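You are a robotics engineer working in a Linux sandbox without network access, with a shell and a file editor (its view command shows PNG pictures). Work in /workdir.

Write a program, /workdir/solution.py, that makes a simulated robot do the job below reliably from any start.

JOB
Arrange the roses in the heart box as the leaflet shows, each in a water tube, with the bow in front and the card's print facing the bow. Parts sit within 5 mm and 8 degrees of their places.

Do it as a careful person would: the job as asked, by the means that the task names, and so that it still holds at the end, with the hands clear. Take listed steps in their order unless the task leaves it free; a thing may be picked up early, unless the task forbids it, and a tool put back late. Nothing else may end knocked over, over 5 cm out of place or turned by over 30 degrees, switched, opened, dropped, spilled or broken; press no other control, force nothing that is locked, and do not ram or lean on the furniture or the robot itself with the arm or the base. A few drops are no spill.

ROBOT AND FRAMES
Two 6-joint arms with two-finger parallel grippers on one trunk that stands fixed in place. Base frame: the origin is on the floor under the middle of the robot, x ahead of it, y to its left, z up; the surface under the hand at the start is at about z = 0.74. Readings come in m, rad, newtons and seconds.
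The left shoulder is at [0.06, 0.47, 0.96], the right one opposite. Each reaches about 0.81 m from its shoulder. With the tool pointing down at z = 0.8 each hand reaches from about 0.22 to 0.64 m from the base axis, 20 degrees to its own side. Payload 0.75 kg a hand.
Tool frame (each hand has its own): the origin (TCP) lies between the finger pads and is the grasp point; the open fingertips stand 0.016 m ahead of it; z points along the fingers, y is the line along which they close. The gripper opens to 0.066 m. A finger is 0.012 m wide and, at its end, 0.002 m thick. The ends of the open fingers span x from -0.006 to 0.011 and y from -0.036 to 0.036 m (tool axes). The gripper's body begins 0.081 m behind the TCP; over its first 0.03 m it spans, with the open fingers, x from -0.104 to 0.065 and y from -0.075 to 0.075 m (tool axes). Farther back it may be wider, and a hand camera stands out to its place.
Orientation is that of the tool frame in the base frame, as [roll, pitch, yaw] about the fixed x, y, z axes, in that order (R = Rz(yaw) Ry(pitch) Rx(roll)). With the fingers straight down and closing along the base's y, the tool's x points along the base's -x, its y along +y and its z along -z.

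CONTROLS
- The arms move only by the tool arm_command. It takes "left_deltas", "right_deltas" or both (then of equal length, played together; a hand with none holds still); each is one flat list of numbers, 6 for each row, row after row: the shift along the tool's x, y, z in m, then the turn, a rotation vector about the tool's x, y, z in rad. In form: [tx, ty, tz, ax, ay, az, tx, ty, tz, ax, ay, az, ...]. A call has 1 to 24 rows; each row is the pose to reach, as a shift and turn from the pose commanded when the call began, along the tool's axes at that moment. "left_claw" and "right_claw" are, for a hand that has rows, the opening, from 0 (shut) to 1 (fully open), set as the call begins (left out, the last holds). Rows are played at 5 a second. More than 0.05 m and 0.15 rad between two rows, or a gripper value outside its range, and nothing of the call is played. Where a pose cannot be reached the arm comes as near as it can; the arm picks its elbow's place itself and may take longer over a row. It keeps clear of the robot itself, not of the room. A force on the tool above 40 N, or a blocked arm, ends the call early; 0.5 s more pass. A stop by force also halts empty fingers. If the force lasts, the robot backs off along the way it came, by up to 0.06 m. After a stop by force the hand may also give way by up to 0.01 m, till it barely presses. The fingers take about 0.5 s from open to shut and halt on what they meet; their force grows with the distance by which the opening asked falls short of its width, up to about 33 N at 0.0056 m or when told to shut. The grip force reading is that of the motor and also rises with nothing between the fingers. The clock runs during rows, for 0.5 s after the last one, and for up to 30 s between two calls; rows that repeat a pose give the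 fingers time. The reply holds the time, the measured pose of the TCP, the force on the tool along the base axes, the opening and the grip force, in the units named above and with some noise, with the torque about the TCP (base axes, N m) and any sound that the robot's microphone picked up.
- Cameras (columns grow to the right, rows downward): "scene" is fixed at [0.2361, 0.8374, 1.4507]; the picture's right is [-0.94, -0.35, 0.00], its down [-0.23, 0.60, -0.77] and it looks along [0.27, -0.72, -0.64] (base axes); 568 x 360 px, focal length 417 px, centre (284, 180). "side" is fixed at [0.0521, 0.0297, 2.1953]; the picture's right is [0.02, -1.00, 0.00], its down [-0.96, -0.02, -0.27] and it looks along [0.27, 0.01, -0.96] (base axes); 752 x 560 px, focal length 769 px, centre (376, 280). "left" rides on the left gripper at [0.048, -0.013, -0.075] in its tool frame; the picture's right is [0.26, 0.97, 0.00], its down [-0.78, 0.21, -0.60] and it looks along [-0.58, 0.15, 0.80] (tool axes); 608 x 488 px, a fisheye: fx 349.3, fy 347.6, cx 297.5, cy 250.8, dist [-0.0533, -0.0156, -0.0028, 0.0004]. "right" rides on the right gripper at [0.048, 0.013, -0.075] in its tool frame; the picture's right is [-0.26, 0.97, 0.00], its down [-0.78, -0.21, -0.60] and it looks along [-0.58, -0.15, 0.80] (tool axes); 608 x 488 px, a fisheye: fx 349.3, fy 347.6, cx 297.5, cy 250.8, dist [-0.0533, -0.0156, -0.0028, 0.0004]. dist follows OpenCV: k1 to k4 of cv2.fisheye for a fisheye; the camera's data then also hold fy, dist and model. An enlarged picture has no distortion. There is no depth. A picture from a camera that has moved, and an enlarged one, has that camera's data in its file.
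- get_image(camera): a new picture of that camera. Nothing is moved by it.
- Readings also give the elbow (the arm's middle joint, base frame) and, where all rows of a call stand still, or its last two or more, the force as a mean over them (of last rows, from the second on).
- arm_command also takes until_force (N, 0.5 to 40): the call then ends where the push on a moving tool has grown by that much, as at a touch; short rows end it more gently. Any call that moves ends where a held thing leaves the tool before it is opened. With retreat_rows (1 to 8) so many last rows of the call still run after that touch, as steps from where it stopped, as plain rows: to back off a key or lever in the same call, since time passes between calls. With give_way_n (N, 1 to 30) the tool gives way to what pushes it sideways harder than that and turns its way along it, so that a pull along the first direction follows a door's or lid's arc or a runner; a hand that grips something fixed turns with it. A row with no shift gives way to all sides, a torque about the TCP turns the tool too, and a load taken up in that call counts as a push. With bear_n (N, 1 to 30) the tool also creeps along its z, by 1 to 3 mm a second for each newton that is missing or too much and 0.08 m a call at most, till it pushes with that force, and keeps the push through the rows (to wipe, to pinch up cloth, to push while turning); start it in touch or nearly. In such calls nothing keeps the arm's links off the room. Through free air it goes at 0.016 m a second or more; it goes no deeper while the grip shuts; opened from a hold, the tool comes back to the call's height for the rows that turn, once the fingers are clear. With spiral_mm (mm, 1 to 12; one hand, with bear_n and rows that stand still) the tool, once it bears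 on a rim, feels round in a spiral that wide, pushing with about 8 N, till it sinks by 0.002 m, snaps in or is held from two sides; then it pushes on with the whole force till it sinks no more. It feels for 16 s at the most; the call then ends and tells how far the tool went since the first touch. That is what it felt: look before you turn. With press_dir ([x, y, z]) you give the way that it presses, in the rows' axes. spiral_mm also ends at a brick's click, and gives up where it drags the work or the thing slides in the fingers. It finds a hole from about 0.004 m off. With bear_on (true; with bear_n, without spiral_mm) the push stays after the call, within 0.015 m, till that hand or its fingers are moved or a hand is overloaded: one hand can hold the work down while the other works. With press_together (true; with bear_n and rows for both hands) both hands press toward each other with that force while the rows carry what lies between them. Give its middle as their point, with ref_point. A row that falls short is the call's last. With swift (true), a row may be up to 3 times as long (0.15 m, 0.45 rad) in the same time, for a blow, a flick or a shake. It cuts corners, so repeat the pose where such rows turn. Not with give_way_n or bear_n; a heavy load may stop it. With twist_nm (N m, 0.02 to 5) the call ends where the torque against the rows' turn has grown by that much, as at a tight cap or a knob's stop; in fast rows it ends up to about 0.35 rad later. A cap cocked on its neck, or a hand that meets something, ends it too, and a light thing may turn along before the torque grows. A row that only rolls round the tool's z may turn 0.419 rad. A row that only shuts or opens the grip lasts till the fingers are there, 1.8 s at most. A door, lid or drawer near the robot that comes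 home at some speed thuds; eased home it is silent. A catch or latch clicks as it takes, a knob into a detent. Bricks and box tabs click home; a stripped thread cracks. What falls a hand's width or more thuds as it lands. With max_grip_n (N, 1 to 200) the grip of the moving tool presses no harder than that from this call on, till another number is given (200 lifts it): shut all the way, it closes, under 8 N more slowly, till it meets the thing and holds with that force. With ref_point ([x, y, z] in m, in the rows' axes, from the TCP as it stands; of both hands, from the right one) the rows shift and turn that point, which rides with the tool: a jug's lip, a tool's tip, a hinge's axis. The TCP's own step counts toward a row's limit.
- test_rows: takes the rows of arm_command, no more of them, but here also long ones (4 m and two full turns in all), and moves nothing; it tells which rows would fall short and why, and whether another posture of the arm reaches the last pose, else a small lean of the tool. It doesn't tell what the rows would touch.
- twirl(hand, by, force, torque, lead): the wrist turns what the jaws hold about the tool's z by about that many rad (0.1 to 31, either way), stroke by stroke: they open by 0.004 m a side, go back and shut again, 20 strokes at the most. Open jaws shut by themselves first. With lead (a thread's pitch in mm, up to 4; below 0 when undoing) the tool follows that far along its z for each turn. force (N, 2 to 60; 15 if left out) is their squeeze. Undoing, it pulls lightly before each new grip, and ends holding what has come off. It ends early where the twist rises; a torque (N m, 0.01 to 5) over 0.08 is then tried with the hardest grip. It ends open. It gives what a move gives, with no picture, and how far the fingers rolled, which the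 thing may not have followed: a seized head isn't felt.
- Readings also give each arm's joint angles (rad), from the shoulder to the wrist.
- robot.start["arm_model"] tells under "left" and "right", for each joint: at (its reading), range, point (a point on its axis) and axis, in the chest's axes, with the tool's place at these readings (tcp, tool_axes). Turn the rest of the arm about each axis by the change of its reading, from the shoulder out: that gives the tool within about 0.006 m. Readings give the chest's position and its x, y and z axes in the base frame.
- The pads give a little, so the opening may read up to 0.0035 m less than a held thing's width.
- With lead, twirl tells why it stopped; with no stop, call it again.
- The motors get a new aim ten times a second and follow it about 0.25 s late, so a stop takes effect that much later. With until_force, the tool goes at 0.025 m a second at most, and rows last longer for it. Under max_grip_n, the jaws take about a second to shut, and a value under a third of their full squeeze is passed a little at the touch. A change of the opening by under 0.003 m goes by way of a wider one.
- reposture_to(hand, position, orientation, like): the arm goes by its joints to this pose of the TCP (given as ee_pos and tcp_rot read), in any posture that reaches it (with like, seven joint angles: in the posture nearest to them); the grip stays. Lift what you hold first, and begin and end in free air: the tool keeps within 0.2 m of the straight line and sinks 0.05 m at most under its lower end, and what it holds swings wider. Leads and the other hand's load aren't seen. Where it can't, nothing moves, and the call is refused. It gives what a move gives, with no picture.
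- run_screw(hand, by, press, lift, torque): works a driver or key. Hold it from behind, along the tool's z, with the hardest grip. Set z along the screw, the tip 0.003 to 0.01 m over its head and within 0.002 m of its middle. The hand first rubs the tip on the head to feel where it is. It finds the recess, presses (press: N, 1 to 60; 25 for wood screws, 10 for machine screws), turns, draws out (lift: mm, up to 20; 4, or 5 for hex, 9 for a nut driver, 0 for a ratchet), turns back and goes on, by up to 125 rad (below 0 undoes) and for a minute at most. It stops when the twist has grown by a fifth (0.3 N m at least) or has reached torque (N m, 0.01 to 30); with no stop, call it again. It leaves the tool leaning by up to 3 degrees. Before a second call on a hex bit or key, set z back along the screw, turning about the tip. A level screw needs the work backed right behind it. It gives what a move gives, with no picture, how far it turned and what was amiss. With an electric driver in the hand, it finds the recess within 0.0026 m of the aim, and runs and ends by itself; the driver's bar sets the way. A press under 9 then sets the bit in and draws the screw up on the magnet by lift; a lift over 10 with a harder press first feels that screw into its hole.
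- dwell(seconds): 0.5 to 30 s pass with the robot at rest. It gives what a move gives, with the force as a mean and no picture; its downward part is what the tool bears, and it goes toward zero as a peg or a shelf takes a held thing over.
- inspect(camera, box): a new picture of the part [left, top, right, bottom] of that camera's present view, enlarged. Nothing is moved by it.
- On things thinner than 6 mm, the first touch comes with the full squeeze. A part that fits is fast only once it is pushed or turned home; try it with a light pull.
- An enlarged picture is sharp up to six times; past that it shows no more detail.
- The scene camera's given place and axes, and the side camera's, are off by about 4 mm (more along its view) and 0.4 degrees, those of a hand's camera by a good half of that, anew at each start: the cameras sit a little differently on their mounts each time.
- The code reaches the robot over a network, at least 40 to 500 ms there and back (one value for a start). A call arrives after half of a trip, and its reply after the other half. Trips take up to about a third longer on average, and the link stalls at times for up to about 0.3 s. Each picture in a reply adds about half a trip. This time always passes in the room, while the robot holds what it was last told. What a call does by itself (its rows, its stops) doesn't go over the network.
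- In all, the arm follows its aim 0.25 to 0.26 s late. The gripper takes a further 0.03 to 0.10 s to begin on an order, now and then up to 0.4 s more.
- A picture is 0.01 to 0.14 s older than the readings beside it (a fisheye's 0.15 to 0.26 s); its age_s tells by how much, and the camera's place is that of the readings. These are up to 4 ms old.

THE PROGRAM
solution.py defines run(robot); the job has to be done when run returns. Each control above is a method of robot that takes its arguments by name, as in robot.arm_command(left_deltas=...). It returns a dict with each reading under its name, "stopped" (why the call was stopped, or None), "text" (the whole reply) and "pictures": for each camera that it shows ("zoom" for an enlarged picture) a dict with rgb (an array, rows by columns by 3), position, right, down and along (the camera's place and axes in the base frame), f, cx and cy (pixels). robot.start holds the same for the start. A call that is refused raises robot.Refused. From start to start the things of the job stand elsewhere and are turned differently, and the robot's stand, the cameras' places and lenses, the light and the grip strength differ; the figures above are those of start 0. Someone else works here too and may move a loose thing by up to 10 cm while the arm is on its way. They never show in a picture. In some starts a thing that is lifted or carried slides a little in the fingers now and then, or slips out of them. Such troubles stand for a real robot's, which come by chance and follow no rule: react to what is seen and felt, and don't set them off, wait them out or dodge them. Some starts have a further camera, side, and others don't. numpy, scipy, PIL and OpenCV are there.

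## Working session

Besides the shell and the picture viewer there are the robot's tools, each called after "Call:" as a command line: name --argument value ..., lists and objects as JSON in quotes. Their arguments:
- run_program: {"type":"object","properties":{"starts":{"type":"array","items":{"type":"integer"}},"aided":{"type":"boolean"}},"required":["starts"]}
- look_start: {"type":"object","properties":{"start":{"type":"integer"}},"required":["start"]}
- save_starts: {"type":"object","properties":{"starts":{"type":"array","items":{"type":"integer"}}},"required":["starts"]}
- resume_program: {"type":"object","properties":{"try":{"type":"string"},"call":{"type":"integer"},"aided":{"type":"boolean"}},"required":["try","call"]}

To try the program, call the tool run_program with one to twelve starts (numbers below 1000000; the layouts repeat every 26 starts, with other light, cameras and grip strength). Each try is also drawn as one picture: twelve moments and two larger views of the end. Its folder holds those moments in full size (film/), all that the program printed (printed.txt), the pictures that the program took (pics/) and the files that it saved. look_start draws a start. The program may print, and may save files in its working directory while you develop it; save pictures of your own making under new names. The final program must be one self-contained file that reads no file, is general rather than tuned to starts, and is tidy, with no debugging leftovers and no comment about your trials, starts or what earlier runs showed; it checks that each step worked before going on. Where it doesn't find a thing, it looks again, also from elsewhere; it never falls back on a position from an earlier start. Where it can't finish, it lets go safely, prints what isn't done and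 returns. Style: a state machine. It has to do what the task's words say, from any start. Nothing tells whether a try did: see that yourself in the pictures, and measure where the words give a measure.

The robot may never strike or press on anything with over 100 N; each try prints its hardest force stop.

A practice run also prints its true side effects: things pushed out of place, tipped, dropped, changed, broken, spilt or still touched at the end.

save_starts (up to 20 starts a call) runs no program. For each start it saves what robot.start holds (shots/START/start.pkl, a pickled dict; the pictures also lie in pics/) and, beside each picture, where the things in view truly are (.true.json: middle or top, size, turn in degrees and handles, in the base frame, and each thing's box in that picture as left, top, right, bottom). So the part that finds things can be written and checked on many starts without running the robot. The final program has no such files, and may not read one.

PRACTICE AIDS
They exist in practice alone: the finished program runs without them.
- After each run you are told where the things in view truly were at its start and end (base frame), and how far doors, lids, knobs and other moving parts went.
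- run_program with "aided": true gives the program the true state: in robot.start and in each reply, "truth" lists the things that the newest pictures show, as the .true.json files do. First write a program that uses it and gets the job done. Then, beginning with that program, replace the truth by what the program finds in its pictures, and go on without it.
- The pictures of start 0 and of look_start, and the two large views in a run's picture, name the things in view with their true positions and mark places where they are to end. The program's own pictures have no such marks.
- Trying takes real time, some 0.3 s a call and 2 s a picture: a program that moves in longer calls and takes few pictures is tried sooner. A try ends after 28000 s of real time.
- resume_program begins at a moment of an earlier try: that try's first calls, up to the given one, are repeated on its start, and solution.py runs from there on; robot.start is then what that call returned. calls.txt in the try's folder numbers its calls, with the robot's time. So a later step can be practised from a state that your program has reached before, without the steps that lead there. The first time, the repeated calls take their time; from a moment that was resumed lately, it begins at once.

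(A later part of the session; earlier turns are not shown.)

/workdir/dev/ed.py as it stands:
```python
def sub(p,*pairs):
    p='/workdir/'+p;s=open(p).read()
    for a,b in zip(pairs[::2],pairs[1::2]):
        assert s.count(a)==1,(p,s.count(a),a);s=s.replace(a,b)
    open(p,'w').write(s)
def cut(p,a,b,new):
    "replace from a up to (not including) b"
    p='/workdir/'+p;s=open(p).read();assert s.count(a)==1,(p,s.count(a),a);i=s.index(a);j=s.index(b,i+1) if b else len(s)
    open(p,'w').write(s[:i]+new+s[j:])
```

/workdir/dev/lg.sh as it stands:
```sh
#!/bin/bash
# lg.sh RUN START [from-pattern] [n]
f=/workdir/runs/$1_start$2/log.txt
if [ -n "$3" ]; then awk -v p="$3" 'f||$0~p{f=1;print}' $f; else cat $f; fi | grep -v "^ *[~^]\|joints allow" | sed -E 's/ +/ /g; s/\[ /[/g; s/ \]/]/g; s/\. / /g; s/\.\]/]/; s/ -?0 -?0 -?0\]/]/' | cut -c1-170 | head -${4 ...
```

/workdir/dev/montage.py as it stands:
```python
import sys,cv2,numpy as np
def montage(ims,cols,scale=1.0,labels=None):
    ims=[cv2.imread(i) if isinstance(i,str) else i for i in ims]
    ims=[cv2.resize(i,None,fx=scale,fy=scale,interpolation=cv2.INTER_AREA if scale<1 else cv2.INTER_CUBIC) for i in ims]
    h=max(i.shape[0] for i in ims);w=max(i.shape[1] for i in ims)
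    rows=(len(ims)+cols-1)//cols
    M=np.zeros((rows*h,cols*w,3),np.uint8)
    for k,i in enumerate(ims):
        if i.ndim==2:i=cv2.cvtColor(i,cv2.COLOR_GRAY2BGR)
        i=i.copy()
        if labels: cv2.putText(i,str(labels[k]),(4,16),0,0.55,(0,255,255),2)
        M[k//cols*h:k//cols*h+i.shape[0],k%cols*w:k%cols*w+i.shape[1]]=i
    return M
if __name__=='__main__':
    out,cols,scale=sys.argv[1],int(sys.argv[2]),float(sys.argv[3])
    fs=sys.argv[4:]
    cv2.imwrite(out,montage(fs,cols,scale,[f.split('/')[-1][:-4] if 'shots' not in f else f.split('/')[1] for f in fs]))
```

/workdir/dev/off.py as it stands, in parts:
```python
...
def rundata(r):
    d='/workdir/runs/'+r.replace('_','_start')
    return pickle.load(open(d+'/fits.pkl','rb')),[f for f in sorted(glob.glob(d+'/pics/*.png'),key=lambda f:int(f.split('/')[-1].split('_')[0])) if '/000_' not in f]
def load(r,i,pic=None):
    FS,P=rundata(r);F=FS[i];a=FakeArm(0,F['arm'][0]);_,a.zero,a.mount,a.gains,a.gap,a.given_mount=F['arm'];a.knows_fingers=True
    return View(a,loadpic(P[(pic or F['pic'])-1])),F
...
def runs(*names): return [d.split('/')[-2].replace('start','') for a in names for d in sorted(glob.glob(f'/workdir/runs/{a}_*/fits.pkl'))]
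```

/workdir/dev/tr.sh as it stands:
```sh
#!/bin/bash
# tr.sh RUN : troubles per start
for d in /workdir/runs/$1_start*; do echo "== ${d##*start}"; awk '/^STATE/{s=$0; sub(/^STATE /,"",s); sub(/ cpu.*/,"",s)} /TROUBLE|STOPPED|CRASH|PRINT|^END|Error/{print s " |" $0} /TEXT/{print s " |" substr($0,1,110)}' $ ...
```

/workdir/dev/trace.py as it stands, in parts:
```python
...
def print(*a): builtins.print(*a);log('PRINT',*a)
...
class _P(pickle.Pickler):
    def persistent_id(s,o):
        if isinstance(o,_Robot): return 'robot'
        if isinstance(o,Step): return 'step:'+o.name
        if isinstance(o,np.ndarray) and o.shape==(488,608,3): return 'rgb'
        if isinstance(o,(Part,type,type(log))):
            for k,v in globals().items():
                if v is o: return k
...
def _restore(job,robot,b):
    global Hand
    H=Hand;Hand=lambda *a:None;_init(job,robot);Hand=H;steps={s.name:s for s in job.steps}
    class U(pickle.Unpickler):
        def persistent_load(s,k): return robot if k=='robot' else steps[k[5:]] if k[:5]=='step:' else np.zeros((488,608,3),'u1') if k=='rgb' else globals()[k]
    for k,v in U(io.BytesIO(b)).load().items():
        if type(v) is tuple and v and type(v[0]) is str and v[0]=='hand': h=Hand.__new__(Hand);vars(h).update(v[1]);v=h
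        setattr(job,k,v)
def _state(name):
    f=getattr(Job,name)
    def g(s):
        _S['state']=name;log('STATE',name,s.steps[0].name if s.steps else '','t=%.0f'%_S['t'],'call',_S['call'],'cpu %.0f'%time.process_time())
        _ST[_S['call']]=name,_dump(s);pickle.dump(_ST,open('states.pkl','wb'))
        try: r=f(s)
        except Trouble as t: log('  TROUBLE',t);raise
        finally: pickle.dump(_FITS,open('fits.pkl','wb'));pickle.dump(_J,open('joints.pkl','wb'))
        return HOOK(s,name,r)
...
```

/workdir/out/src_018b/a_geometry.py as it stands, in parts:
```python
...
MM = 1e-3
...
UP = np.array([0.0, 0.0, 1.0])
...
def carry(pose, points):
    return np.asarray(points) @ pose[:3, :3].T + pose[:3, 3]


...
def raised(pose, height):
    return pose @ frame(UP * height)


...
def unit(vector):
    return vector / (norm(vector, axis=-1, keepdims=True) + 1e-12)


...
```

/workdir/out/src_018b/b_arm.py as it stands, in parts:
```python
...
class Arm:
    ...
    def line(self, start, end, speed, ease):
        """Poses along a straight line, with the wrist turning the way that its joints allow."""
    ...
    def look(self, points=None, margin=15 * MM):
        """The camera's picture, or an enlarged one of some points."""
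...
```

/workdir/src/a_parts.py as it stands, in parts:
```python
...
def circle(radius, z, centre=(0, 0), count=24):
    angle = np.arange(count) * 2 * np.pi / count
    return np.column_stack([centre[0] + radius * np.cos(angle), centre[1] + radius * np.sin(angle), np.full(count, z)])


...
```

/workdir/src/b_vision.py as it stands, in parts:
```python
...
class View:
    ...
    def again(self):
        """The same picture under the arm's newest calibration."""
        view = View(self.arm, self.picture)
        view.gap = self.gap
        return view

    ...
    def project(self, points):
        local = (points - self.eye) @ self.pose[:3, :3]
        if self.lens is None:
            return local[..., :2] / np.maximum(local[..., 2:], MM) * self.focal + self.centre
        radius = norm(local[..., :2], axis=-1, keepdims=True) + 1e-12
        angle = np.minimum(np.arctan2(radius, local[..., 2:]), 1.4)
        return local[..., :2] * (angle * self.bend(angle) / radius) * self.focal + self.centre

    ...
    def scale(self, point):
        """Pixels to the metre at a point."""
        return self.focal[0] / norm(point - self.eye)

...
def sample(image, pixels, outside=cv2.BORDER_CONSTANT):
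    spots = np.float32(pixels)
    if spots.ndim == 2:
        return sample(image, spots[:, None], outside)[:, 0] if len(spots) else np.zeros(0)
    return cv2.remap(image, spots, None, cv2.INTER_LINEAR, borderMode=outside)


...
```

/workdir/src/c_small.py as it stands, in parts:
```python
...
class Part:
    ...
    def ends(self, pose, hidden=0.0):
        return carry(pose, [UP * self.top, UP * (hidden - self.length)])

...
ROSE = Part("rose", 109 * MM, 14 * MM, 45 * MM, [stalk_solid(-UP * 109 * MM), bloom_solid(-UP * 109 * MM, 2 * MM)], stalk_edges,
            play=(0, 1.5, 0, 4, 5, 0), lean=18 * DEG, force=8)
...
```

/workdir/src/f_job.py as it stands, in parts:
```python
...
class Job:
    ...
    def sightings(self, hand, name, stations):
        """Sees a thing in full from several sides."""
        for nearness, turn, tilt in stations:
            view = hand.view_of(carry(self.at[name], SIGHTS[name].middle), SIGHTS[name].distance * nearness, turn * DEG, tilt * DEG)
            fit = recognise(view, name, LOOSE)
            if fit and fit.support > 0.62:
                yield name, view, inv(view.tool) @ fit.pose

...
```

Call:
run_program --starts '[130,131,132,133,138,140,141,142,146,149,152,153]' --aided true

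```text
start 130: the simulator could not run this start; take another

start 131: the program ran to its end; ended at 1427 s after 631 calls; force stops 0; side effects: none; picture: runs/019_start131/film.png
truly, at the start (base frame, m): heart box middle [0.581, 0.094, 0.783], turned -97.0 degrees; tube insert middle [0.537, 0.408, 0.765], turned 1.0 degrees; capped water tube middle [0.332, 0.154, 0.785], turned -93.0 degrees; short red rose middle [0.558, -0.17, 0.81], turned -91.0 degrees; capped water tube middle [0.33, 0.106, 0.785], turned -93.0 degrees; short pink rose middle [0.479, -0.089, 0.81], turned -44.0 degrees; capped water tube middle [0.327, 0.058, 0.785], turned -93.0 degrees; short pink rose middle [0.637, -0.173, 0.81], turned 3.0 degrees; capped water tube middle [0.325, 0.01, 0.785], turned -93.0 degrees; short white rose middle [0.477, -0.248, 0.81], turned 50.0 degrees; capped water tube middle [0.38, 0.151, 0.785], turned -93.0 degrees; short red rose middle [0.557, -0.25, 0.81], turned 97.0 degrees; capped water tube middle [0.378, 0.103, 0.785], turned -93.0 degrees; short red rose middle [0.479, -0.168, 0.81], turned 144.0 degrees; capped water tube middle [0.375, 0.055, 0.785], turned -93.0 degrees; short red rose middle [0.636, -0.253, 0.81], turned -169.0 degrees
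truly, at the end (base frame, m): heart box middle [0.524, 0.368, 0.783], turned -90.0 degrees; tube insert middle [0.526, 0.367, 0.769], turned -90.0 degrees; capped water tube middle [0.601, 0.328, 0.784], turned -94.0 degrees; short red rose middle [0.563, 0.29, 0.815], turned -68.0 degrees; capped water tube middle [0.601, 0.406, 0.784], turned -46.0 degrees; short pink rose middle [0.523, 0.328, 0.815], turned -26.0 degrees; capped water tube middle [0.562, 0.289, 0.784], turned -47.0 degrees; short pink rose middle [0.523, 0.406, 0.815], turned 65.0 degrees; capped water tube middle [0.563, 0.445, 0.784], turned -45.0 degrees; short white rose middle [0.563, 0.368, 0.815], turned 78.0 degrees; capped water tube middle [0.563, 0.367, 0.784], turned -45.0 degrees; short red rose middle [0.602, 0.405, 0.815], turned -179.0 degrees; capped water tube middle [0.524, 0.328, 0.784], turned -91.0 degrees; short red rose middle [0.602, 0.328, 0.815], turned 120.0 degrees; capped water tube middle [0.524, 0.406, 0.784], turned -45.0 degrees; short red rose middle [0.484, 0.366, 0.815], turned -132.0 degrees

start 132: the simulator could not run this start; take another

start 133: the simulator could not run this start; take another

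start 138: the simulator could not run this start; take another

start 140: the program ran to its end; ended at 1603 s after 673 calls; force stops 0; side effects: none; picture: runs/019_start140/film.png
truly, at the start (base frame, m): heart box middle [0.489, 0.072, 0.783], turned -86.0 degrees; tube insert middle [0.501, 0.4, 0.765], turned -74.0 degrees; capped water tube middle [0.266, 0.148, 0.785], turned -94.0 degrees; short red rose middle [0.526, -0.221, 0.81], turned -94.0 degrees; capped water tube middle [0.263, 0.1, 0.785], turned -94.0 degrees; short pink rose middle [0.452, -0.137, 0.81], turned -47.0 degrees; capped water tube middle [0.259, 0.052, 0.785], turned -94.0 degrees; short pink rose middle [0.605, -0.228, 0.81], turned 0.0 degrees; capped water tube middle [0.256, 0.004, 0.785], turned -94.0 degrees; short white rose middle [0.441, -0.295, 0.81], turned 47.0 degrees; capped water tube middle [0.314, 0.145, 0.785], turned -94.0 degrees; short red rose middle [0.52, -0.301, 0.81], turned 94.0 degrees; capped water tube middle [0.311, 0.097, 0.785], turned -94.0 degrees; short red rose middle [0.447, -0.215, 0.81], turned 141.0 degrees; capped water tube middle [0.307, 0.049, 0.785], turned -94.0 degrees; short red rose middle [0.599, -0.309, 0.81], turned -172.0 degrees
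truly, at the end (base frame, m): heart box middle [0.459, 0.214, 0.783], turned -90.0 degrees; tube insert middle [0.458, 0.214, 0.769], turned -90.0 degrees; capped water tube middle [0.534, 0.176, 0.784], turned -108.0 degrees; short red rose middle [0.495, 0.137, 0.815], turned -106.0 degrees; capped water tube middle [0.534, 0.253, 0.784], turned -50.0 degrees; short pink rose middle [0.456, 0.176, 0.815], turned -59.0 degrees; capped water tube middle [0.496, 0.137, 0.784], turned -45.0 degrees; short pink rose middle [0.457, 0.254, 0.815], turned -19.0 degrees; capped water tube middle [0.495, 0.292, 0.784], turned -41.0 degrees; short white rose middle [0.495, 0.214, 0.815], turned 63.0 degrees; capped water tube middle [0.495, 0.214, 0.784], turned -135.0 degrees; short red rose middle [0.534, 0.254, 0.815], turned 162.0 degrees; capped water tube middle [0.457, 0.175, 0.784], turned -30.0 degrees; short red rose middle [0.534, 0.175, 0.815], turned 90.0 degrees; capped water tube middle [0.456, 0.253, 0.784], turned -44.0 degrees; short red rose middle [0.418, 0.213, 0.815], turned -160.0 degrees

start 141: the simulator could not run this start; take another

start 142: the program ran to its end; ended at 1416 s after 630 calls; force stops 0; side effects: none; picture: runs/019_start142/film.png
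truly, at the start (base frame, m): heart box middle [0.617, 0.131, 0.783], turned -97.0 degrees; tube insert middle [0.642, 0.408, 0.765], turned -87.0 degrees; capped water tube middle [0.384, 0.202, 0.785], turned -90.0 degrees; short red rose middle [0.611, -0.149, 0.81], turned -108.0 degrees; capped water tube middle [0.384, 0.154, 0.785], turned -90.0 degrees; short pink rose middle [0.558, -0.05, 0.81], turned -61.0 degrees; capped water tube middle [0.384, 0.106, 0.785], turned -90.0 degrees; short pink rose middle [0.686, -0.174, 0.81], turned -14.0 degrees; capped water tube middle [0.384, 0.058, 0.785], turned -90.0 degrees; short white rose middle [0.511, -0.201, 0.81], turned 33.0 degrees; capped water tube middle [0.432, 0.202, 0.785], turned -90.0 degrees; short red rose middle [0.587, -0.226, 0.81], turned 80.0 degrees; capped water tube middle [0.432, 0.154, 0.785], turned -90.0 degrees; short red rose middle [0.536, -0.125, 0.81], turned 127.0 degrees; capped water tube middle [0.432, 0.106, 0.785], turned -90.0 degrees; short red rose middle [0.662, -0.251, 0.81], turned 174.0 degrees
truly, at the end (base frame, m): heart box middle [0.546, 0.486, 0.783], turned -90.0 degrees; tube insert middle [0.546, 0.486, 0.769], turned -91.0 degrees; capped water tube middle [0.621, 0.447, 0.784], turned -51.0 degrees; short red rose middle [0.581, 0.409, 0.815], turned -163.0 degrees; short pink rose middle [0.543, 0.448, 0.815], turned -135.0 degrees; capped water tube middle [0.581, 0.409, 0.784], turned -46.0 degrees; short pink rose middle [0.543, 0.525, 0.815], turned -73.0 degrees; capped water tube middle [0.583, 0.564, 0.784], turned -45.0 degrees; short white rose middle [0.582, 0.487, 0.815], turned -25.0 degrees; capped water tube middle [0.582,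 0.486, 0.784], turned -75.0 degrees; short red rose middle [0.621, 0.447, 0.815], turned -20.0 degrees; capped water tube middle [0.543, 0.447, 0.784], turned -44.0 degrees; short red rose middle [0.622, 0.524, 0.815], turned 107.0 degrees; capped water tube middle [0.544, 0.525, 0.784], turned -45.0 degrees; short red rose middle [0.662, -0.251, 0.81], turned 174.0 degrees; capped water tube middle [0.504, 0.487, 0.784], turned -43.0 degrees
Stopped, since the rose does not stand where it was put. Not done: rose 7 (red), rose 8 (red), the bow, the card.

start 146: the program ran to its end; ended at 1533 s after 703 calls; force stops 0; side effects: none; picture: runs/019_start146/film.png
truly, at the start (base frame, m): heart box middle [0.467, -0.052, 0.783], turned -97.0 degrees; tube insert middle [0.492, 0.271, 0.765], turned -90.0 degrees; capped water tube middle [0.237, 0.057, 0.785], turned -95.0 degrees; short red rose middle [0.473, -0.323, 0.81], turned -92.0 degrees; capped water tube middle [0.233, 0.01, 0.785], turned -95.0 degrees; short pink rose middle [0.395, -0.241, 0.81], turned -45.0 degrees; capped water tube middle [0.228, -0.038, 0.785], turned -95.0 degrees; short pink rose middle [0.552, -0.326, 0.81], turned 2.0 degrees; capped water tube middle [0.224, -0.086, 0.785], turned -95.0 degrees; short white rose middle [0.391, -0.4, 0.81], turned 49.0 degrees; capped water tube middle [0.285, 0.053, 0.785], turned -95.0 degrees; short red rose middle [0.471, -0.403, 0.81], turned 96.0 degrees; capped water tube middle [0.28, 0.005, 0.785], turned -95.0 degrees; short red rose middle [0.394, -0.32, 0.81], turned 143.0 degrees; capped water tube middle [0.276, -0.043, 0.785], turned -95.0 degrees; short red rose middle [0.55, -0.407, 0.81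], turned -170.0 degrees
truly, at the end (base frame, m): heart box middle [0.423, 0.141, 0.783], turned -90.0 degrees; tube insert middle [0.424, 0.14, 0.769], turned -91.0 degrees; capped water tube middle [0.499, 0.1, 0.784], turned -51.0 degrees; short red rose middle [0.459, 0.062, 0.815], turned -81.0 degrees; capped water tube middle [0.5, 0.179, 0.784], turned -41.0 degrees; short pink rose middle [0.421, 0.101, 0.815], turned -62.0 degrees; capped water tube middle [0.46, 0.062, 0.784], turned -9.0 degrees; short pink rose middle [0.422, 0.179, 0.815], turned 14.0 degrees; capped water tube middle [0.462, 0.218, 0.784], turned -16.0 degrees; short white rose middle [0.461, 0.14, 0.815], turned 54.0 degrees; capped water tube middle [0.461, 0.14, 0.784], turned -91.0 degrees; short red rose middle [0.501, 0.179, 0.815], turned 131.0 degrees; capped water tube middle [0.421, 0.102, 0.784], turned -37.0 degrees; short red rose middle [0.499, 0.101, 0.815], turned 103.0 degrees; capped water tube middle [0.423, 0.179, 0.784], turned -45.0 degrees; short red rose middle [0.383, 0.142, 0.815], turned -175.0 degrees

start 149: the program ran to its end; ended at 1368 s after 650 calls; force stops 0; side effects: none; picture: runs/019_start149/film.png
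truly, at the start (base frame, m): heart box middle [0.489, -0.011, 0.783], turned -90.0 degrees; tube insert middle [0.444, 0.264, 0.765], turned -67.0 degrees; capped water tube middle [0.213, 0.051, 0.785], turned -83.0 degrees; short red rose middle [0.455, -0.291, 0.81], turned -110.0 degrees; capped water tube middle [0.219, 0.003, 0.785], turned -83.0 degrees; short pink rose middle [0.407, -0.19, 0.81], turned -63.0 degrees; capped water tube middle [0.224, -0.045, 0.785], turned -83.0 degrees; short pink rose middle [0.53, -0.319, 0.81], turned -16.0 degrees; capped water tube middle [0.23, -0.092, 0.785], turned -83.0 degrees; short white rose middle [0.354, -0.339, 0.81], turned 31.0 degrees; capped water tube middle [0.261, 0.056, 0.785], turned -83.0 degrees; short red rose middle [0.429, -0.366, 0.81], turned 78.0 degrees; capped water tube middle [0.267, 0.008, 0.785], turned -83.0 degrees; short red rose middle [0.381, -0.264, 0.81], turned 125.0 degrees; capped water tube middle [0.272, -0.039, 0.785], turned -83.0 degrees; short red rose middle [0.503, -0.395, 0.81], turned 172.0 degrees
truly, at the end (base frame, m): heart box middle [0.402, 0.131, 0.783], turned -90.0 degrees; tube insert middle [0.401, 0.131, 0.769], turned -89.0 degrees; capped water tube middle [0.478, 0.093, 0.784], turned -89.0 degrees; short red rose middle [0.439, 0.054, 0.815], turned -118.0 degrees; capped water tube middle [0.476, 0.172, 0.784], turned 1.0 degrees; short pink rose middle [0.399, 0.093, 0.815], turned -84.0 degrees; capped water tube middle [0.439, 0.054, 0.784], turned 2.0 degrees; short pink rose middle [0.399, 0.171, 0.815], turned -19.0 degrees; capped water tube middle [0.437, 0.21, 0.784], turned 6.0 degrees; short white rose middle [0.439, 0.132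, 0.815], turned 21.0 degrees; capped water tube middle [0.438, 0.132, 0.784], turned -91.0 degrees; short red rose middle [0.477, 0.171, 0.815], turned 125.0 degrees; capped water tube middle [0.4, 0.093, 0.784], turned 1.0 degrees; short red rose middle [0.478, 0.093, 0.815], turned 62.0 degrees; capped water tube middle [0.399, 0.171, 0.784], turned 1.0 degrees; short red rose middle [0.361, 0.131, 0.815], turned 179.0 degrees

start 152: the simulator could not run this start; take another

start 153: the program ran to its end; ended at 1529 s after 734 calls; force stops 0; side effects: none; picture: runs/019_start153/film.png
truly, at the start (base frame, m): heart box middle [0.5, 0.049, 0.783], turned -95.0 degrees; tube insert middle [0.621, 0.371, 0.765], turned 107.0 degrees; capped water tube middle [0.288, 0.097, 0.785], turned -90.0 degrees; short red rose middle [0.498, -0.216, 0.81], turned -84.0 degrees; capped water tube middle [0.288, 0.049, 0.785], turned -90.0 degrees; short pink rose middle [0.41, -0.146, 0.81], turned -37.0 degrees; capped water tube middle [0.288, 0.001, 0.785], turned -90.0 degrees; short pink rose middle [0.577, -0.209, 0.81], turned 10.0 degrees; capped water tube middle [0.289, -0.046, 0.785], turned -90.0 degrees; short white rose middle [0.427, -0.304, 0.81], turned 57.0 degrees; capped water tube middle [0.336, 0.098, 0.785], turned -90.0 degrees; short red rose middle [0.507, -0.296, 0.81], turned 104.0 degrees; capped water tube middle [0.336, 0.05, 0.785], turned -90.0 degrees; short red rose middle [0.419, -0.224, 0.81], turned 151.0 degrees; capped water tube middle [0.336, 0.002, 0.785], turned -90.0 degrees; short red rose middle [0.586, -0.289, 0.81], turned -162.0 degrees
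truly, at the end (base frame, m): heart box middle [0.469, 0.163, 0.783], turned -90.0 degrees; tube insert middle [0.47, 0.161, 0.769], turned -90.0 degrees; capped water tube middle [0.545, 0.123, 0.784], turned -45.0 degrees; short red rose middle [0.507, 0.083, 0.815], turned -99.0 degrees; capped water tube middle [0.545, 0.2, 0.784], turned -45.0 degrees; short pink rose middle [0.468, 0.122, 0.815], turned -65.0 degrees; capped water tube middle [0.507, 0.084, 0.784], turned -39.0 degrees; short pink rose middle [0.467, 0.2, 0.815], turned -6.0 degrees; capped water tube middle [0.506, 0.239, 0.784], turned -41.0 degrees; short white rose middle [0.506, 0.161, 0.815], turned 74.0 degrees; capped water tube middle [0.506, 0.161, 0.784], turned -45.0 degrees; short red rose middle [0.544, 0.2, 0.815], turned 143.0 degrees; capped water tube middle [0.467, 0.122, 0.784], turned -45.0 degrees; short red rose middle [0.545, 0.122, 0.815], turned 85.0 degrees; capped water tube middle [0.467, 0.2, 0.784], turned -45.0 degrees; short red rose middle [0.428, 0.161, 0.815], turned -163.0 degrees
```

```bash
cd /workdir; ls -d runs/019*; dev/tr.sh 019; grep -h change runs/019*/log.txt | awk '{print $2}' | sort -n | tail -8 | xargs; grep -c "NOT IN" runs/019*/log.txt
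```

```text
runs/019_start130
runs/019_start131
runs/019_start132
runs/019_start133
runs/019_start138
runs/019_start140
runs/019_start141
runs/019_start142
runs/019_start146
runs/019_start149
runs/019_start152
runs/019_start153
== 130
== 131
review t=1415 call 625 |END t=1426
== 132
take_insert the insert t=76 call 55 | TROUBLE the insert is not where it was
== 133
== 138
pass_rose rose 1 (white) t=424 call 260 | TROUBLE the rose does not go in
== 140
set_part rose 2 (pink) t=548 call 312 | TROUBLE the box has been moved
review t=1559 call 656 |END t=1602
== 141
== 142
take_insert the insert t=84 call 55 | TROUBLE the insert left the fingers
take_insert the insert t=115 call 74 | STOPPED call 90 stopped in row 6 (left hand): the held thing left the tool; the commanded pose is now the measured one
take_insert the insert t=115 call 74 | TEXT 136.9 stopped in row 6 (left hand): the held thing left the tool; the commanded pose is now the measure
take_insert the insert t=115 call 74 | TROUBLE the insert left the fingers
take_over_rose rose 7 (red) t=1155 call 555 | TROUBLE the rose does not stand where it was put
take_over_rose rose 7 (red) t=1184 call 569 | TROUBLE the rose does not stand where it was put
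take_over_rose rose 7 (red) t=1204 call 582 | TROUBLE the rose does not stand where it was put
take_over_rose rose 7 (red) t=1226 call 595 | TROUBLE the rose does not stand where it was put
take_over_rose rose 7 (red) t=1246 call 608 | TROUBLE the rose does not stand where it was put
give_up rose 7 (red) t=1337 call 625 |PRINT Stopped, since the rose does not stand where it was put. Not done: rose 7 (red), rose 8 (red), the bow, the card.
give_up rose 7 (red) t=1337 call 625 |END t=1416
== 146
check_part rose 3 (pink) t=571 call 365 | TROUBLE rose 3 (pink) is not in its place
take_rose rose 3 (pink) t=585 call 377 | TROUBLE no pink rose is to be seen
take_rose rose 3 (pink) t=619 call 394 | TROUBLE no pink rose is to be seen
take_rose rose 3 (pink) t=694 call 411 | TROUBLE no pink rose is to be seen
review t=1494 call 687 |END t=1532
== 149
review t=1356 call 644 |END t=1367
== 152
== 153
set_part rose 2 (pink) t=470 call 312 | TROUBLE the box has been moved
check_part the bow t=1315 call 606 | TROUBLE the bow is not in its place
take_pick the bow t=1333 call 620 | TROUBLE the bow is not where it should be
take_pick the bow t=1360 call 636 | TROUBLE the bow is not where it should be
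take_pick the bow t=1387 call 652 | TROUBLE the bow is not where it should be
take_pick the bow t=1414 call 668 | TROUBLE the bow is not where it should be
review t=1519 call 728 |END t=1528
0.032 0.047 0.049 0.056 0.061 0.088 0.109 0.151
runs/019_start130/log.txt:1
runs/019_start131/log.txt:0
runs/019_start132/log.txt:0
runs/019_start133/log.txt:0
runs/019_start138/log.txt:3
runs/019_start140/log.txt:1
runs/019_start141/log.txt:0
runs/019_start142/log.txt:0
runs/019_start146/log.txt:0
runs/019_start149/log.txt:0
runs/019_start152/log.txt:0
runs/019_start153/log.txt:1
```

```bash
cd /workdir && for s in 130 132 133 138 141 152 131 153; do echo "== $s $(ls runs/019_start$s | xargs) $(stat -c %y runs/019_start$s/log.txt | cut -c12-19)"; grep STATE runs/019_start$s/log.txt | tail -1; tail -1 runs/019_start$s/log.txt | cut -c1-120; done; free -g; du -sh runs
```

```text
== 130 fits.pkl joints.pkl log.txt pics printed.txt solution.py states.pkl 08:19:01
STATE set_part rose 3 (pink) t=594 call 359 cpu 110
    fit#173 fit_held sup 1.00 n 162 [ 0.   0.5  0.  -0.8  1.8  0. ]
== 132 fits.pkl joints.pkl log.txt pics printed.txt solution.py states.pkl 08:14:33
STATE take_over_rose rose 2 (pink) t=448 call 322 cpu 38
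    settle [-0.6  0.   1.1 -0.1 -0.2  0.2]
== 133 fits.pkl joints.pkl log.txt pics printed.txt solution.py states.pkl 08:18:41
STATE set_part rose 4 (red) t=642 call 398 cpu 125
    move left enter [ 0.9 -0.  -0.6  0.   0.3  0.1] gap 44.5
== 138 fits.pkl joints.pkl log.txt pics printed.txt solution.py states.pkl 08:33:07
STATE take_over_rose rose 4 (red) t=918 call 446 cpu 191
    fit#191 find_mouth sup 0.89 n 28 [0.5 0.7 0.  0.  0.  0. ]
== 141 fits.pkl joints.pkl log.txt pics printed.txt solution.py states.pkl 08:47:01
STATE set_part rose 8 (red) t=1267 call 576 cpu 218
    fit#218 find_mouth sup 1.00 n 58 [-0.   0.5  0.   0.   0.  -0. ]
== 152 fits.pkl joints.pkl log.txt pics printed.txt solution.py states.pkl 08:03:16
STATE pass_rose rose 1 (white) t=436 call 250 cpu 32
    move right enter [ 0.1  0.2  1.3  0.2 -0.2  0.1] gap 44.8
== 131 calls.txt film film.png fits.pkl joints.pkl log.txt pics printed.txt solution.py states.pkl 08:54:59
STATE review  t=1415 call 625 cpu 277
END t=1426
== 153 calls.txt film film.png fits.pkl joints.pkl log.txt pics printed.txt solution.py states.pkl 08:58:05
STATE review  t=1519 call 728 cpu 294
END t=1528
               total        used        free      shared  buff/cache   available
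Mem:               3           0           3           0           0           3
Swap:              0           0           0
14G	runs
```

```bash
cd /workdir && ls -la runs/019_start1{31,30,52}/states.pkl runs/018_start109/states.pkl; dmesg 2>/dev/null | grep -i -c "out of memory\|oom"; dmesg 2>/dev/null | grep -i "killed process" | tail -7 | cut -c1-160; cat /sys/fs/cgroup/memory.events 2>/dev/null
```

```text
-rw-r--r-- 1 agent agent 278238777 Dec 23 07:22 runs/018_start109/states.pkl
-rw-r--r-- 1 agent agent 265511337 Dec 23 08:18 runs/019_start130/states.pkl
-rw-r--r-- 1 agent agent 496898872 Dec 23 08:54 runs/019_start131/states.pkl
-rw-r--r-- 1 agent agent 179300429 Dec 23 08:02 runs/019_start152/states.pkl
0
```

```bash
cd /workdir && rm -f runs/01[0-8]*/states.pkl runs/019_start1{30,32,33,41,52}/states.pkl && cat > /tmp/e1.py <<'E'
exec(open('/workdir/dev/ed.py').read())
sub('dev/trace.py',"        if isinstance(o,Step)","        if isinstance(o,View): return 'view'\n        if isinstance(o,Step)","return robot if k=='robot' else","return robot if k=='robot' else None if k=='view' else",
"        setattr(job,k,v)\n","        setattr(job,k,v)\n    job.glimpse=job.right.look()\n",
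"'cpu %.0f'%time.process_time())","'cpu %.0f'%time.process_time(),'MB',__import__('resource').getrusage(0).ru_maxrss>>10)")
sub('src/f_job.py','yield name, view, inv','yield name, view.again(), inv')
E
python3 /tmp/e1.py; dev/lg.sh 019 142 "STATE take_insert" 40 | grep -v "fit#.*recog"; echo; dev/lg.sh 019 142 "STATE pass_rose rose 7" 24
```

```text
STATE take_insert the insert t=84 call 55 cpu 13
 fit#72 lift_insert sup 0.95 n 174 [1.7 1.4 0.6 0 0 0.1]
 settle [0.1 0.2 -0.8 0 0.2 -0]
 grip 23.2
 TROUBLE the insert left the fingers
STATE recover the insert t=108 call 68 cpu 14
 move left recover [1.9 0.4 27.2 0 -3.2 0] gap 12.0
 TRUTH tube insert [0.647, 0.405, 0.765] -89.0 0 [0.74, 0.79]
STATE take_insert the insert t=115 call 74 cpu 14
 fit#82 lift_insert sup 0.96 n 173 [1.5 1.1 0.4 0 0 0.1]
 settle [-1.8 -0 -1 -0 0.4 -0.1]
 grip 23.2
 STOPPED call 90 stopped in row 6 (left hand): the held thing left the tool; the commanded pose is now the measured one
 TEXT 136.9 stopped in row 6 (left hand): the held thing left the tool; the commanded pose is now the measured one
 TROUBLE the insert left the fingers
STATE recover the insert t=137 call 90 cpu 15
 move left recover [1 -0.8 13.1 -0.3 -1.6 0] gap 12.0
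STATE take_insert the insert t=144 call 96 cpu 15

STATE pass_rose rose 7 (red) t=1124 call 539 cpu 202
 fit#227 show sup 0.96 n 233 [2.6 -0.5 -0.5 -0.5 0 0]
 fit#228 recognise tube rack sup 1.00 n 48 [-0.1 0.2 -0.8 0 0 0.1]
 fit#229 recognise tube rack sup 1.00 n 48 [-0 0.2 -0.8]
 relay [-24 72 28 0 0 -45] 120 [-2.9 0.7 0.6 -31.1 -139.3 10.2]
 move right enter [2.3 0.4 3.8 0.5 -0.5 -0] gap 44.8
 settle [0.1 0.9 0.9 -0.1 -0.2 0.1]
 move right enter [0.2 0.7 -1.2 -0.1 -0.1 0] gap 44.7
 move right pass_rose [-0.6 1.4 0.2 0.3 0 -0] gap 44.7
STATE take_over_rose rose 7 (red) t=1155 call 555 cpu 204
 fit#230 find_mouth sup 1.00 n 32 [-1.7 -0 0]
 fit#231 find_lean sup 0.48 n 101 [-0.4 0.2 0.1 -0 1 0]
 TROUBLE the rose does not stand where it was put
STATE recover rose 7 (red) t=1166 call 558 cpu 204
 move left recover [-0.3 0.6 1.7 0.1 -0.1 -0] gap 66.0
 fit#232 recognise box sup 0.57 n 117 [-0.5 -1.8 3.6]
 fit#233 recognise box sup 0.45 n 112 [-0.7 1.8 0.2 0 0 0.1]
 fit#234 recognise box sup 0.60 n 108 [0.9 -2.5 -2.2 0 0 -0.3]
 fit#235 recognise tube rack sup 0.92 n 64 [0 0.5 0.7 0 0 0.3]
 fit#236 recognise tube rack sup 0.92 n 64 [0 0.5 0.7 0 0 0.2]
STATE take_over_rose rose 7 (red) t=1184 call 569 cpu 205
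 fit#237 find_mouth sup 1.00 n 32 [-1.3 -0.4 0]
 fit#238 find_lean sup 0.51 n 100 [-0.4 0.2 -0.1 0 0.4 -0]
 TROUBLE the rose does not stand where it was put
```

```bash
cd /workdir && grep -B2 "NOT IN\|is not in its place" runs/019*/log.txt | grep "fit#" | sed -E 's/ +/ /g; s/runs.019_start//; s/.log.txt//' | cut -c1-120;  dev/lg.sh 019 138 "STATE pass_rose rose 1" 34;  dev/lg.sh 019 146 "STATE check_part rose 3" 60 | grep "bloom\|TRUTH"; dev/lg.sh 019 153 "STATE check_part the bow" 90 | grep "misfit"; grep -h find_lean runs/019*/log.txt | awk '{print $4}' | sort -n | head -8 | xargs;  grep -h find_lean runs/019*/log.txt | sed 's/[][]/ /g' | awk '{print $11}' | sort -n | xargs
```

```text
130- fit#125 fit_held sup 0.71 n 158 [ 0. 0. -0.2 2.4 -8.7 0.2]
138- fit#136 fit_held sup 0.78 n 141 [-0. -0.1 0. -1. -8.8 0.2]
138- fit#139 fit_held sup 0.78 n 143 [ 0. 0.1 -0. -0.5 -5.5 0.2]
138- fit#161 fit_held sup 0.72 n 121 [-0. 0. 0. -0.6 -7.7 -0. ]
140- fit#246 fit_held sup 0.79 n 49 [ 0. 0. 0. 1.3 -4.8 0.1]
146- fit#175 bloom pink sup 0.62 n 100 [ 0. -0. 0. 0. 0. 0.]
153- fit#193 fit_held sup 0.79 n 173 [-0. 1.2 0. -1.1 0.1 0. ]
153- fit#243 misfit sup 0.48 n 180 [-0. -0.9 0.5 -0.5 -0. 0.1]
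STATE pass_rose rose 1 (white) t=424 call 260 cpu 30
 relay [-24 72 28 -0 -0 -135] -90 [-0.3 0 0.4 -0.1 -162.3 0.2]
 fit#130 fit_held sup 0.77 n 163 [-0 2.2 0 -2.4 -8.4 0.4]
 fit#131 find_mouth sup 1.00 n 60 [-0.9 1.7 0]
 fit#132 fit_held sup 0.87 n 162 [0 1.4 0 0.6 8.5 -0]
 fit#133 find_mouth sup 1.00 n 29 [0.8 -0.6 0]
 fit#134 fit_held sup 0.72 n 162 [0 1.1 0 -0.2 -0.8 -0]
 fit#135 find_mouth sup 1.00 n 60 [-1.4 -0.3 0]
 settle [0.6 -0.6 0.3 -0.2 -0.2 0.2]
 move right enter [-0.1 -0.7 -1.2 -0.1 0.1 -0.1] gap 43.8
 fit#136 fit_held sup 0.78 n 141 [-0 -0.1 0 -1 -8.8 0.2]
 NOT IN
 fit#137 fit_held sup 0.75 n 162 [-0 -0.8 0.1 -1.7 -2.1 0]
 fit#138 find_mouth sup 1.00 n 60 [0.4 0 0]
 settle [-0.4 0.7 -1.7 0 0.1 0]
 move right enter [-1.4 -1.7 -2 -0.2 0.1 0.2] gap 43.8
 fit#139 fit_held sup 0.78 n 143 [0 0.1 -0 -0.5 -5.5 0.2]
 NOT IN
 TROUBLE the rose does not go in
STATE recover rose 1 (white) t=474 call 279 cpu 100
 move right recover [-0.6 -0.2 -0.3 0.1 -0.2 -0.2] gap 43.8
 move right recover [-1.9 0.3 -0.6 0 -0.2 0.2] gap 43.8
 fit#140 recognise tube rack sup 0.98 n 48 [-0.3 -0 -1.7 0 0 0.7]
 fit#141 recognise tube rack sup 0.98 n 48 [-0.3 -0 -1.7 0 0 -0.1]
 TRUTH short white rose [0.323, 0.133, 0.938] 85.0 15 [0.869, 1.007]
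STATE pass_rose rose 1 (white) t=492 call 287 cpu 100
 relay [-24 24 28 -0 -0 -135] -60 [0.8 -0 -1.5 -1.1 -165.3 -5.1]
 fit#142 fit_held sup 0.75 n 122 [0 0.2 -0 -2.4 -8.8 0.1]
 fit#143 find_mouth sup 1.00 n 60 [-0.4 0.2 0]
 fit#144 fit_held sup 0.72 n 173 [-0 1.6 0 -0.5 7 0]
 fit#145 find_mouth sup 1.00 n 46 [0.6 0.2 0]
 fit#146 fit_held sup 0.68 n 163 [0 1.3 0 -0.7 -0.5 -0]
 fit#147 find_mouth sup 1.00 n 60 [-0.3 -0.3 0]
 settle [-1 0.6 -0.4 -0.1 0 0.5]
 fit#175 bloom pink sup 0.62 n 100 [0 -0 0]
 fit#178 bloom pink sup 0.64 n 98 [0 -0 0]
 TRUTH short pink rose [0.422, 0.18, 0.815] 13.0 1 [0.752, 0.877]
 fit#181 bloom pink sup 0.00 n 44 [0 0 0]
 fit#184 bloom pink sup 0.65 n 100 [0 -0 0]
 fit#187 bloom pink sup 0.03 n 36 [0 0 0]
 fit#190 bloom pink sup 0.68 n 100 [0 -0 0]
 fit#193 bloom pink sup 0.00 n 43 [0 -0 0]
 fit#197 bloom pink sup 0.74 n 100 [0 -0 0]
 fit#200 bloom red sup 1.00 n 27 [0 0 0]
 TRUTH short red rose [0.293, -0.072, 0.797] 179.0 39 [0.726, 0.867]
 fit#243 misfit sup 0.48 n 180 [-0 -0.9 0.5 -0.5 -0 0.1]
 fit#246 misfit sup 0.48 n 183 [0 2.6 0.7 0.1 0 -8.1]
 fit#252 misfit sup 0.48 n 183 [0 2.7 0.9 0 0 -8.1]
 fit#258 misfit sup 0.50 n 180 [0 -0.5 0.1 0.2 0 -1.6]
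 fit#263 misfit sup 0.48 n 180 [-0 -0.9 0.6 -0.5 -0 0]
 fit#269 misfit sup 0.51 n 180 [-0 -0.7 0.1 0.1 0 -1.2]
0.48 0.50 0.50 0.51 0.51 0.85 0.87 0.87
-0.5 -0.3 -0.2 0.1 0.2 0.2 0.2 0.3 0.3 0.4 0.4 0.4 0.4 0.5 0.5 0.5 0.5 0.6 0.6 0.6 0.7 0.7 0.7 0.7 0.8 0.8 0.9 0.9 0.9 0.9 0.9 0.9 1. 1. 1. 1. 1. 1.1 1.1 1.1 1.1 1.2 1.2 1.2 1.4 1.5 1.5 1.6 2. 2. 2.1 2.2 2.2 2.3 2.4 2.5 2.5 2.7 2.8 2.8 3. 3.2 3.3 3.3 3.5 3.5 4.1 4.2 4.3 5. 6.5
```

```bash
cd /workdir && python3 dev/fits.py 019_130:125 019_138:130,132,134,136,161 019_140:246 019_146:175 019_153:193,243 019_142:231 019_140:245 -w -s 400 -c 4
```

```text
(no output)
```

View /workdir/out/a.png

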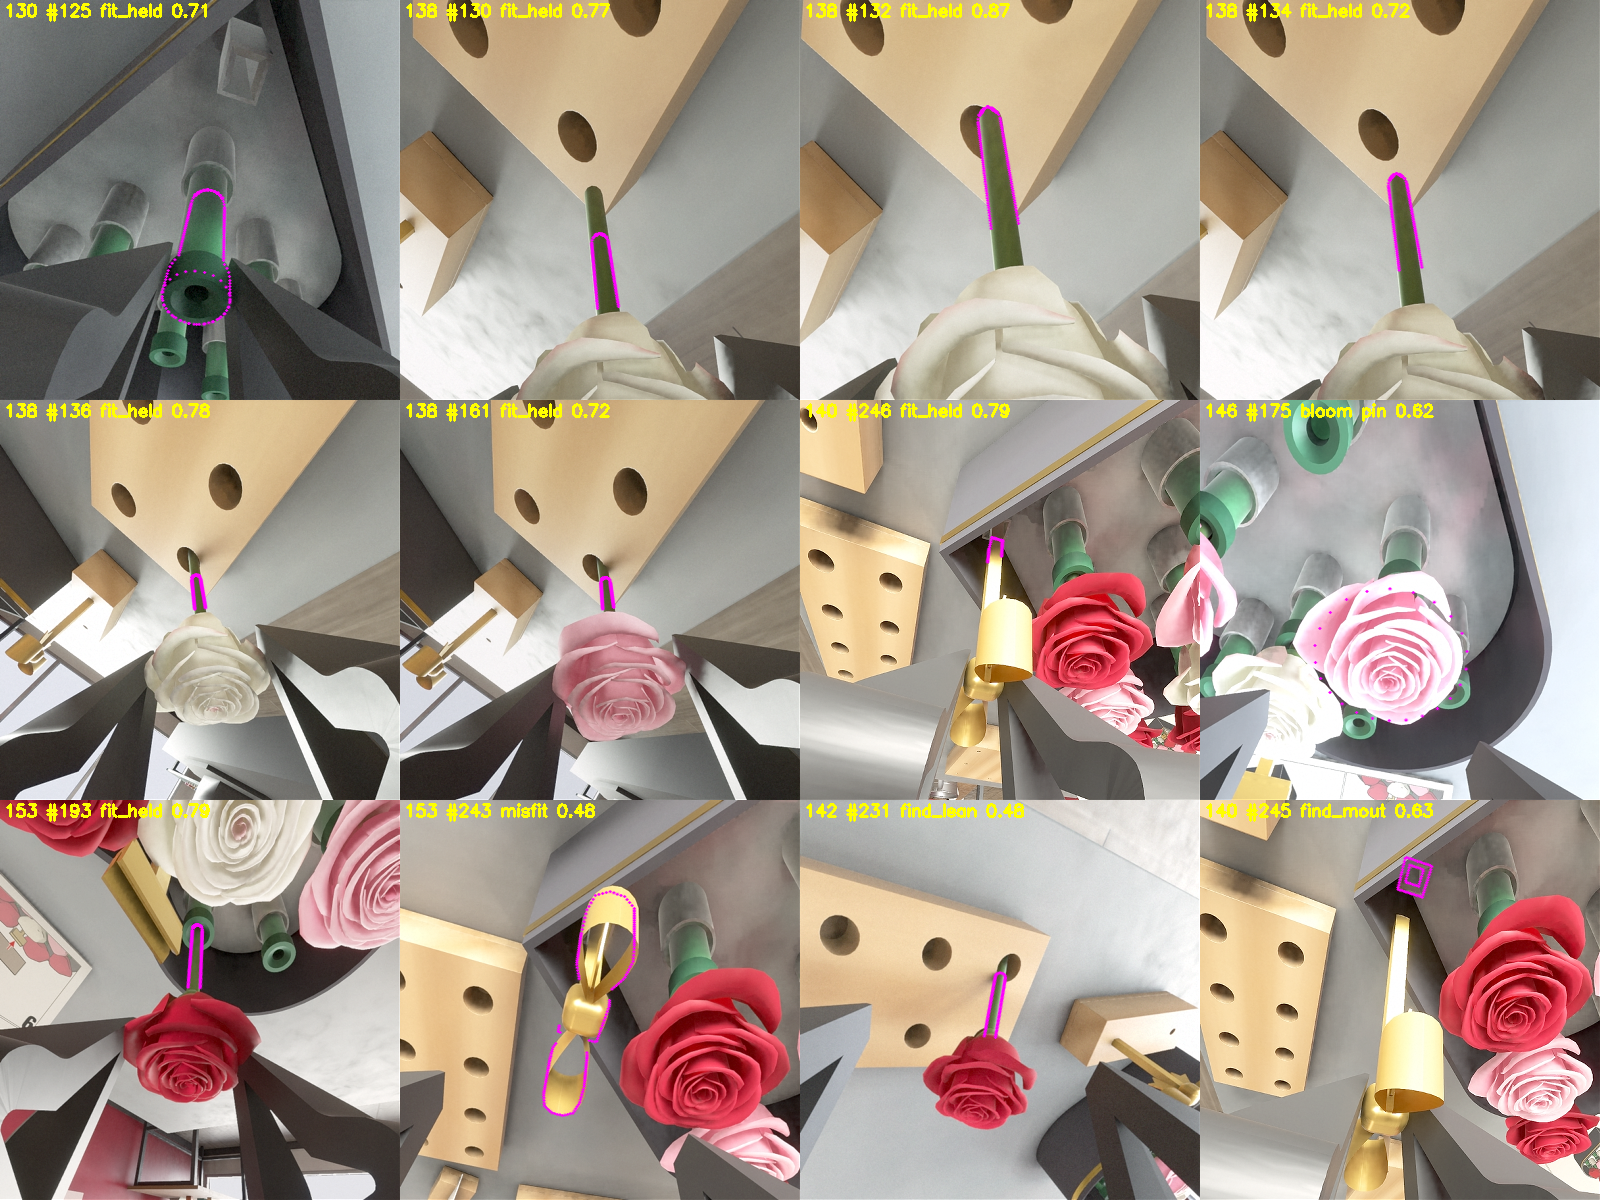

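```bash
cd /workdir && cat > dev/t51.py <<'E'
exec(open('/workdir/dev/off.py').read())
D=[]
for r in runs('017','018','019'):
    FS=rundata(r)[0];n=Counter()
    for i,F in enumerate(FS):
        if F['who']=='find_lean' or (F['who']=='fit_held' and i+1<len(FS) and FS[i+1]['who']=='find_mouth' and F['arm'][4]>.04):
            n[F['state']]+=1
            if n[F['state']]>8: continue
            v,_=load(r,i);P=F['pose'] if F['who']=='fit_held' else raised(F['pose'],.112)
            ax=v.project(carry(P,np.outer(np.arange(5,40,2)*MM-ROSE.length,UP)));d=unit(ax[-1]-ax[0])[::-1]*[1,-1]*v.scale(ROSE.ends(P)[1])*MM
            g=lambda us:np.array([np.median(sample(v.rgb,ax+u*d),0) for u in us])
            cap=None
            if F['state']=='set_part': cap=sample(v.rgb,v.project(carry(FS[i+1]['pose'],circle(.008,0,count=8))))
            D.append((r,i,F['state'],g((-1.8,0,1.8)),np.vstack([sample(v.rgb,ax[::6]+u*d) for u in(-5,5)]),cap))
pickle.dump(D,open('/workdir/out/stalk.pkl','wb'))
im=np.full((800,800,3),255,'u1')
def pt(c):
    c=(c+6)/(c+6).sum();return int(400+1300*(c[0]-c[2])),int(400-1300*(c[1]-c[0]))
for k in range(-3,4): cv2.line(im,(400+130*k,0),(400+130*k,800),(200,)*3 if k else (0,0,0));cv2.line(im,(0,400+130*k),(800,400+130*k),(200,)*3 if k else (0,0,0))
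for r,i,s,st,bg,cap in D:
    for c in bg: cv2.circle(im,pt(c),1,(120,120,120),-1)
    for c in(cap if cap is not None else []): cv2.circle(im,pt(c),1,(255,0,0),-1)
for r,i,s,st,bg,cap in D:
    for c in st: cv2.circle(im,pt(c),2,(0,160,0) if s=='set_part' else (0,0,255) if s=='pass_rose' else (0,160,255),-1)
cv2.imwrite('/workdir/out/a.png',im);print(len(D))
E
python3 dev/t51.py; sed -n '62,70p;86,92p' runs/019_start142/calls.txt | cut -c1-200
```

```text
541
62 98.2 s arm_command
63 98.3 s get_image
64 101.2 s arm_command
65 101.3 s get_image
66 103.6 s arm_command
67 105.7 s arm_command
68 107.6 s arm_command
69 109.0 s arm_command
70 111.8 s arm_command
86 130.8 s arm_command
87 131.7 s arm_command
88 132.6 s arm_command
89 134.7 s arm_command
90 136.9 s arm_command
91 138.4 s arm_command
92 141.1 s arm_command
```

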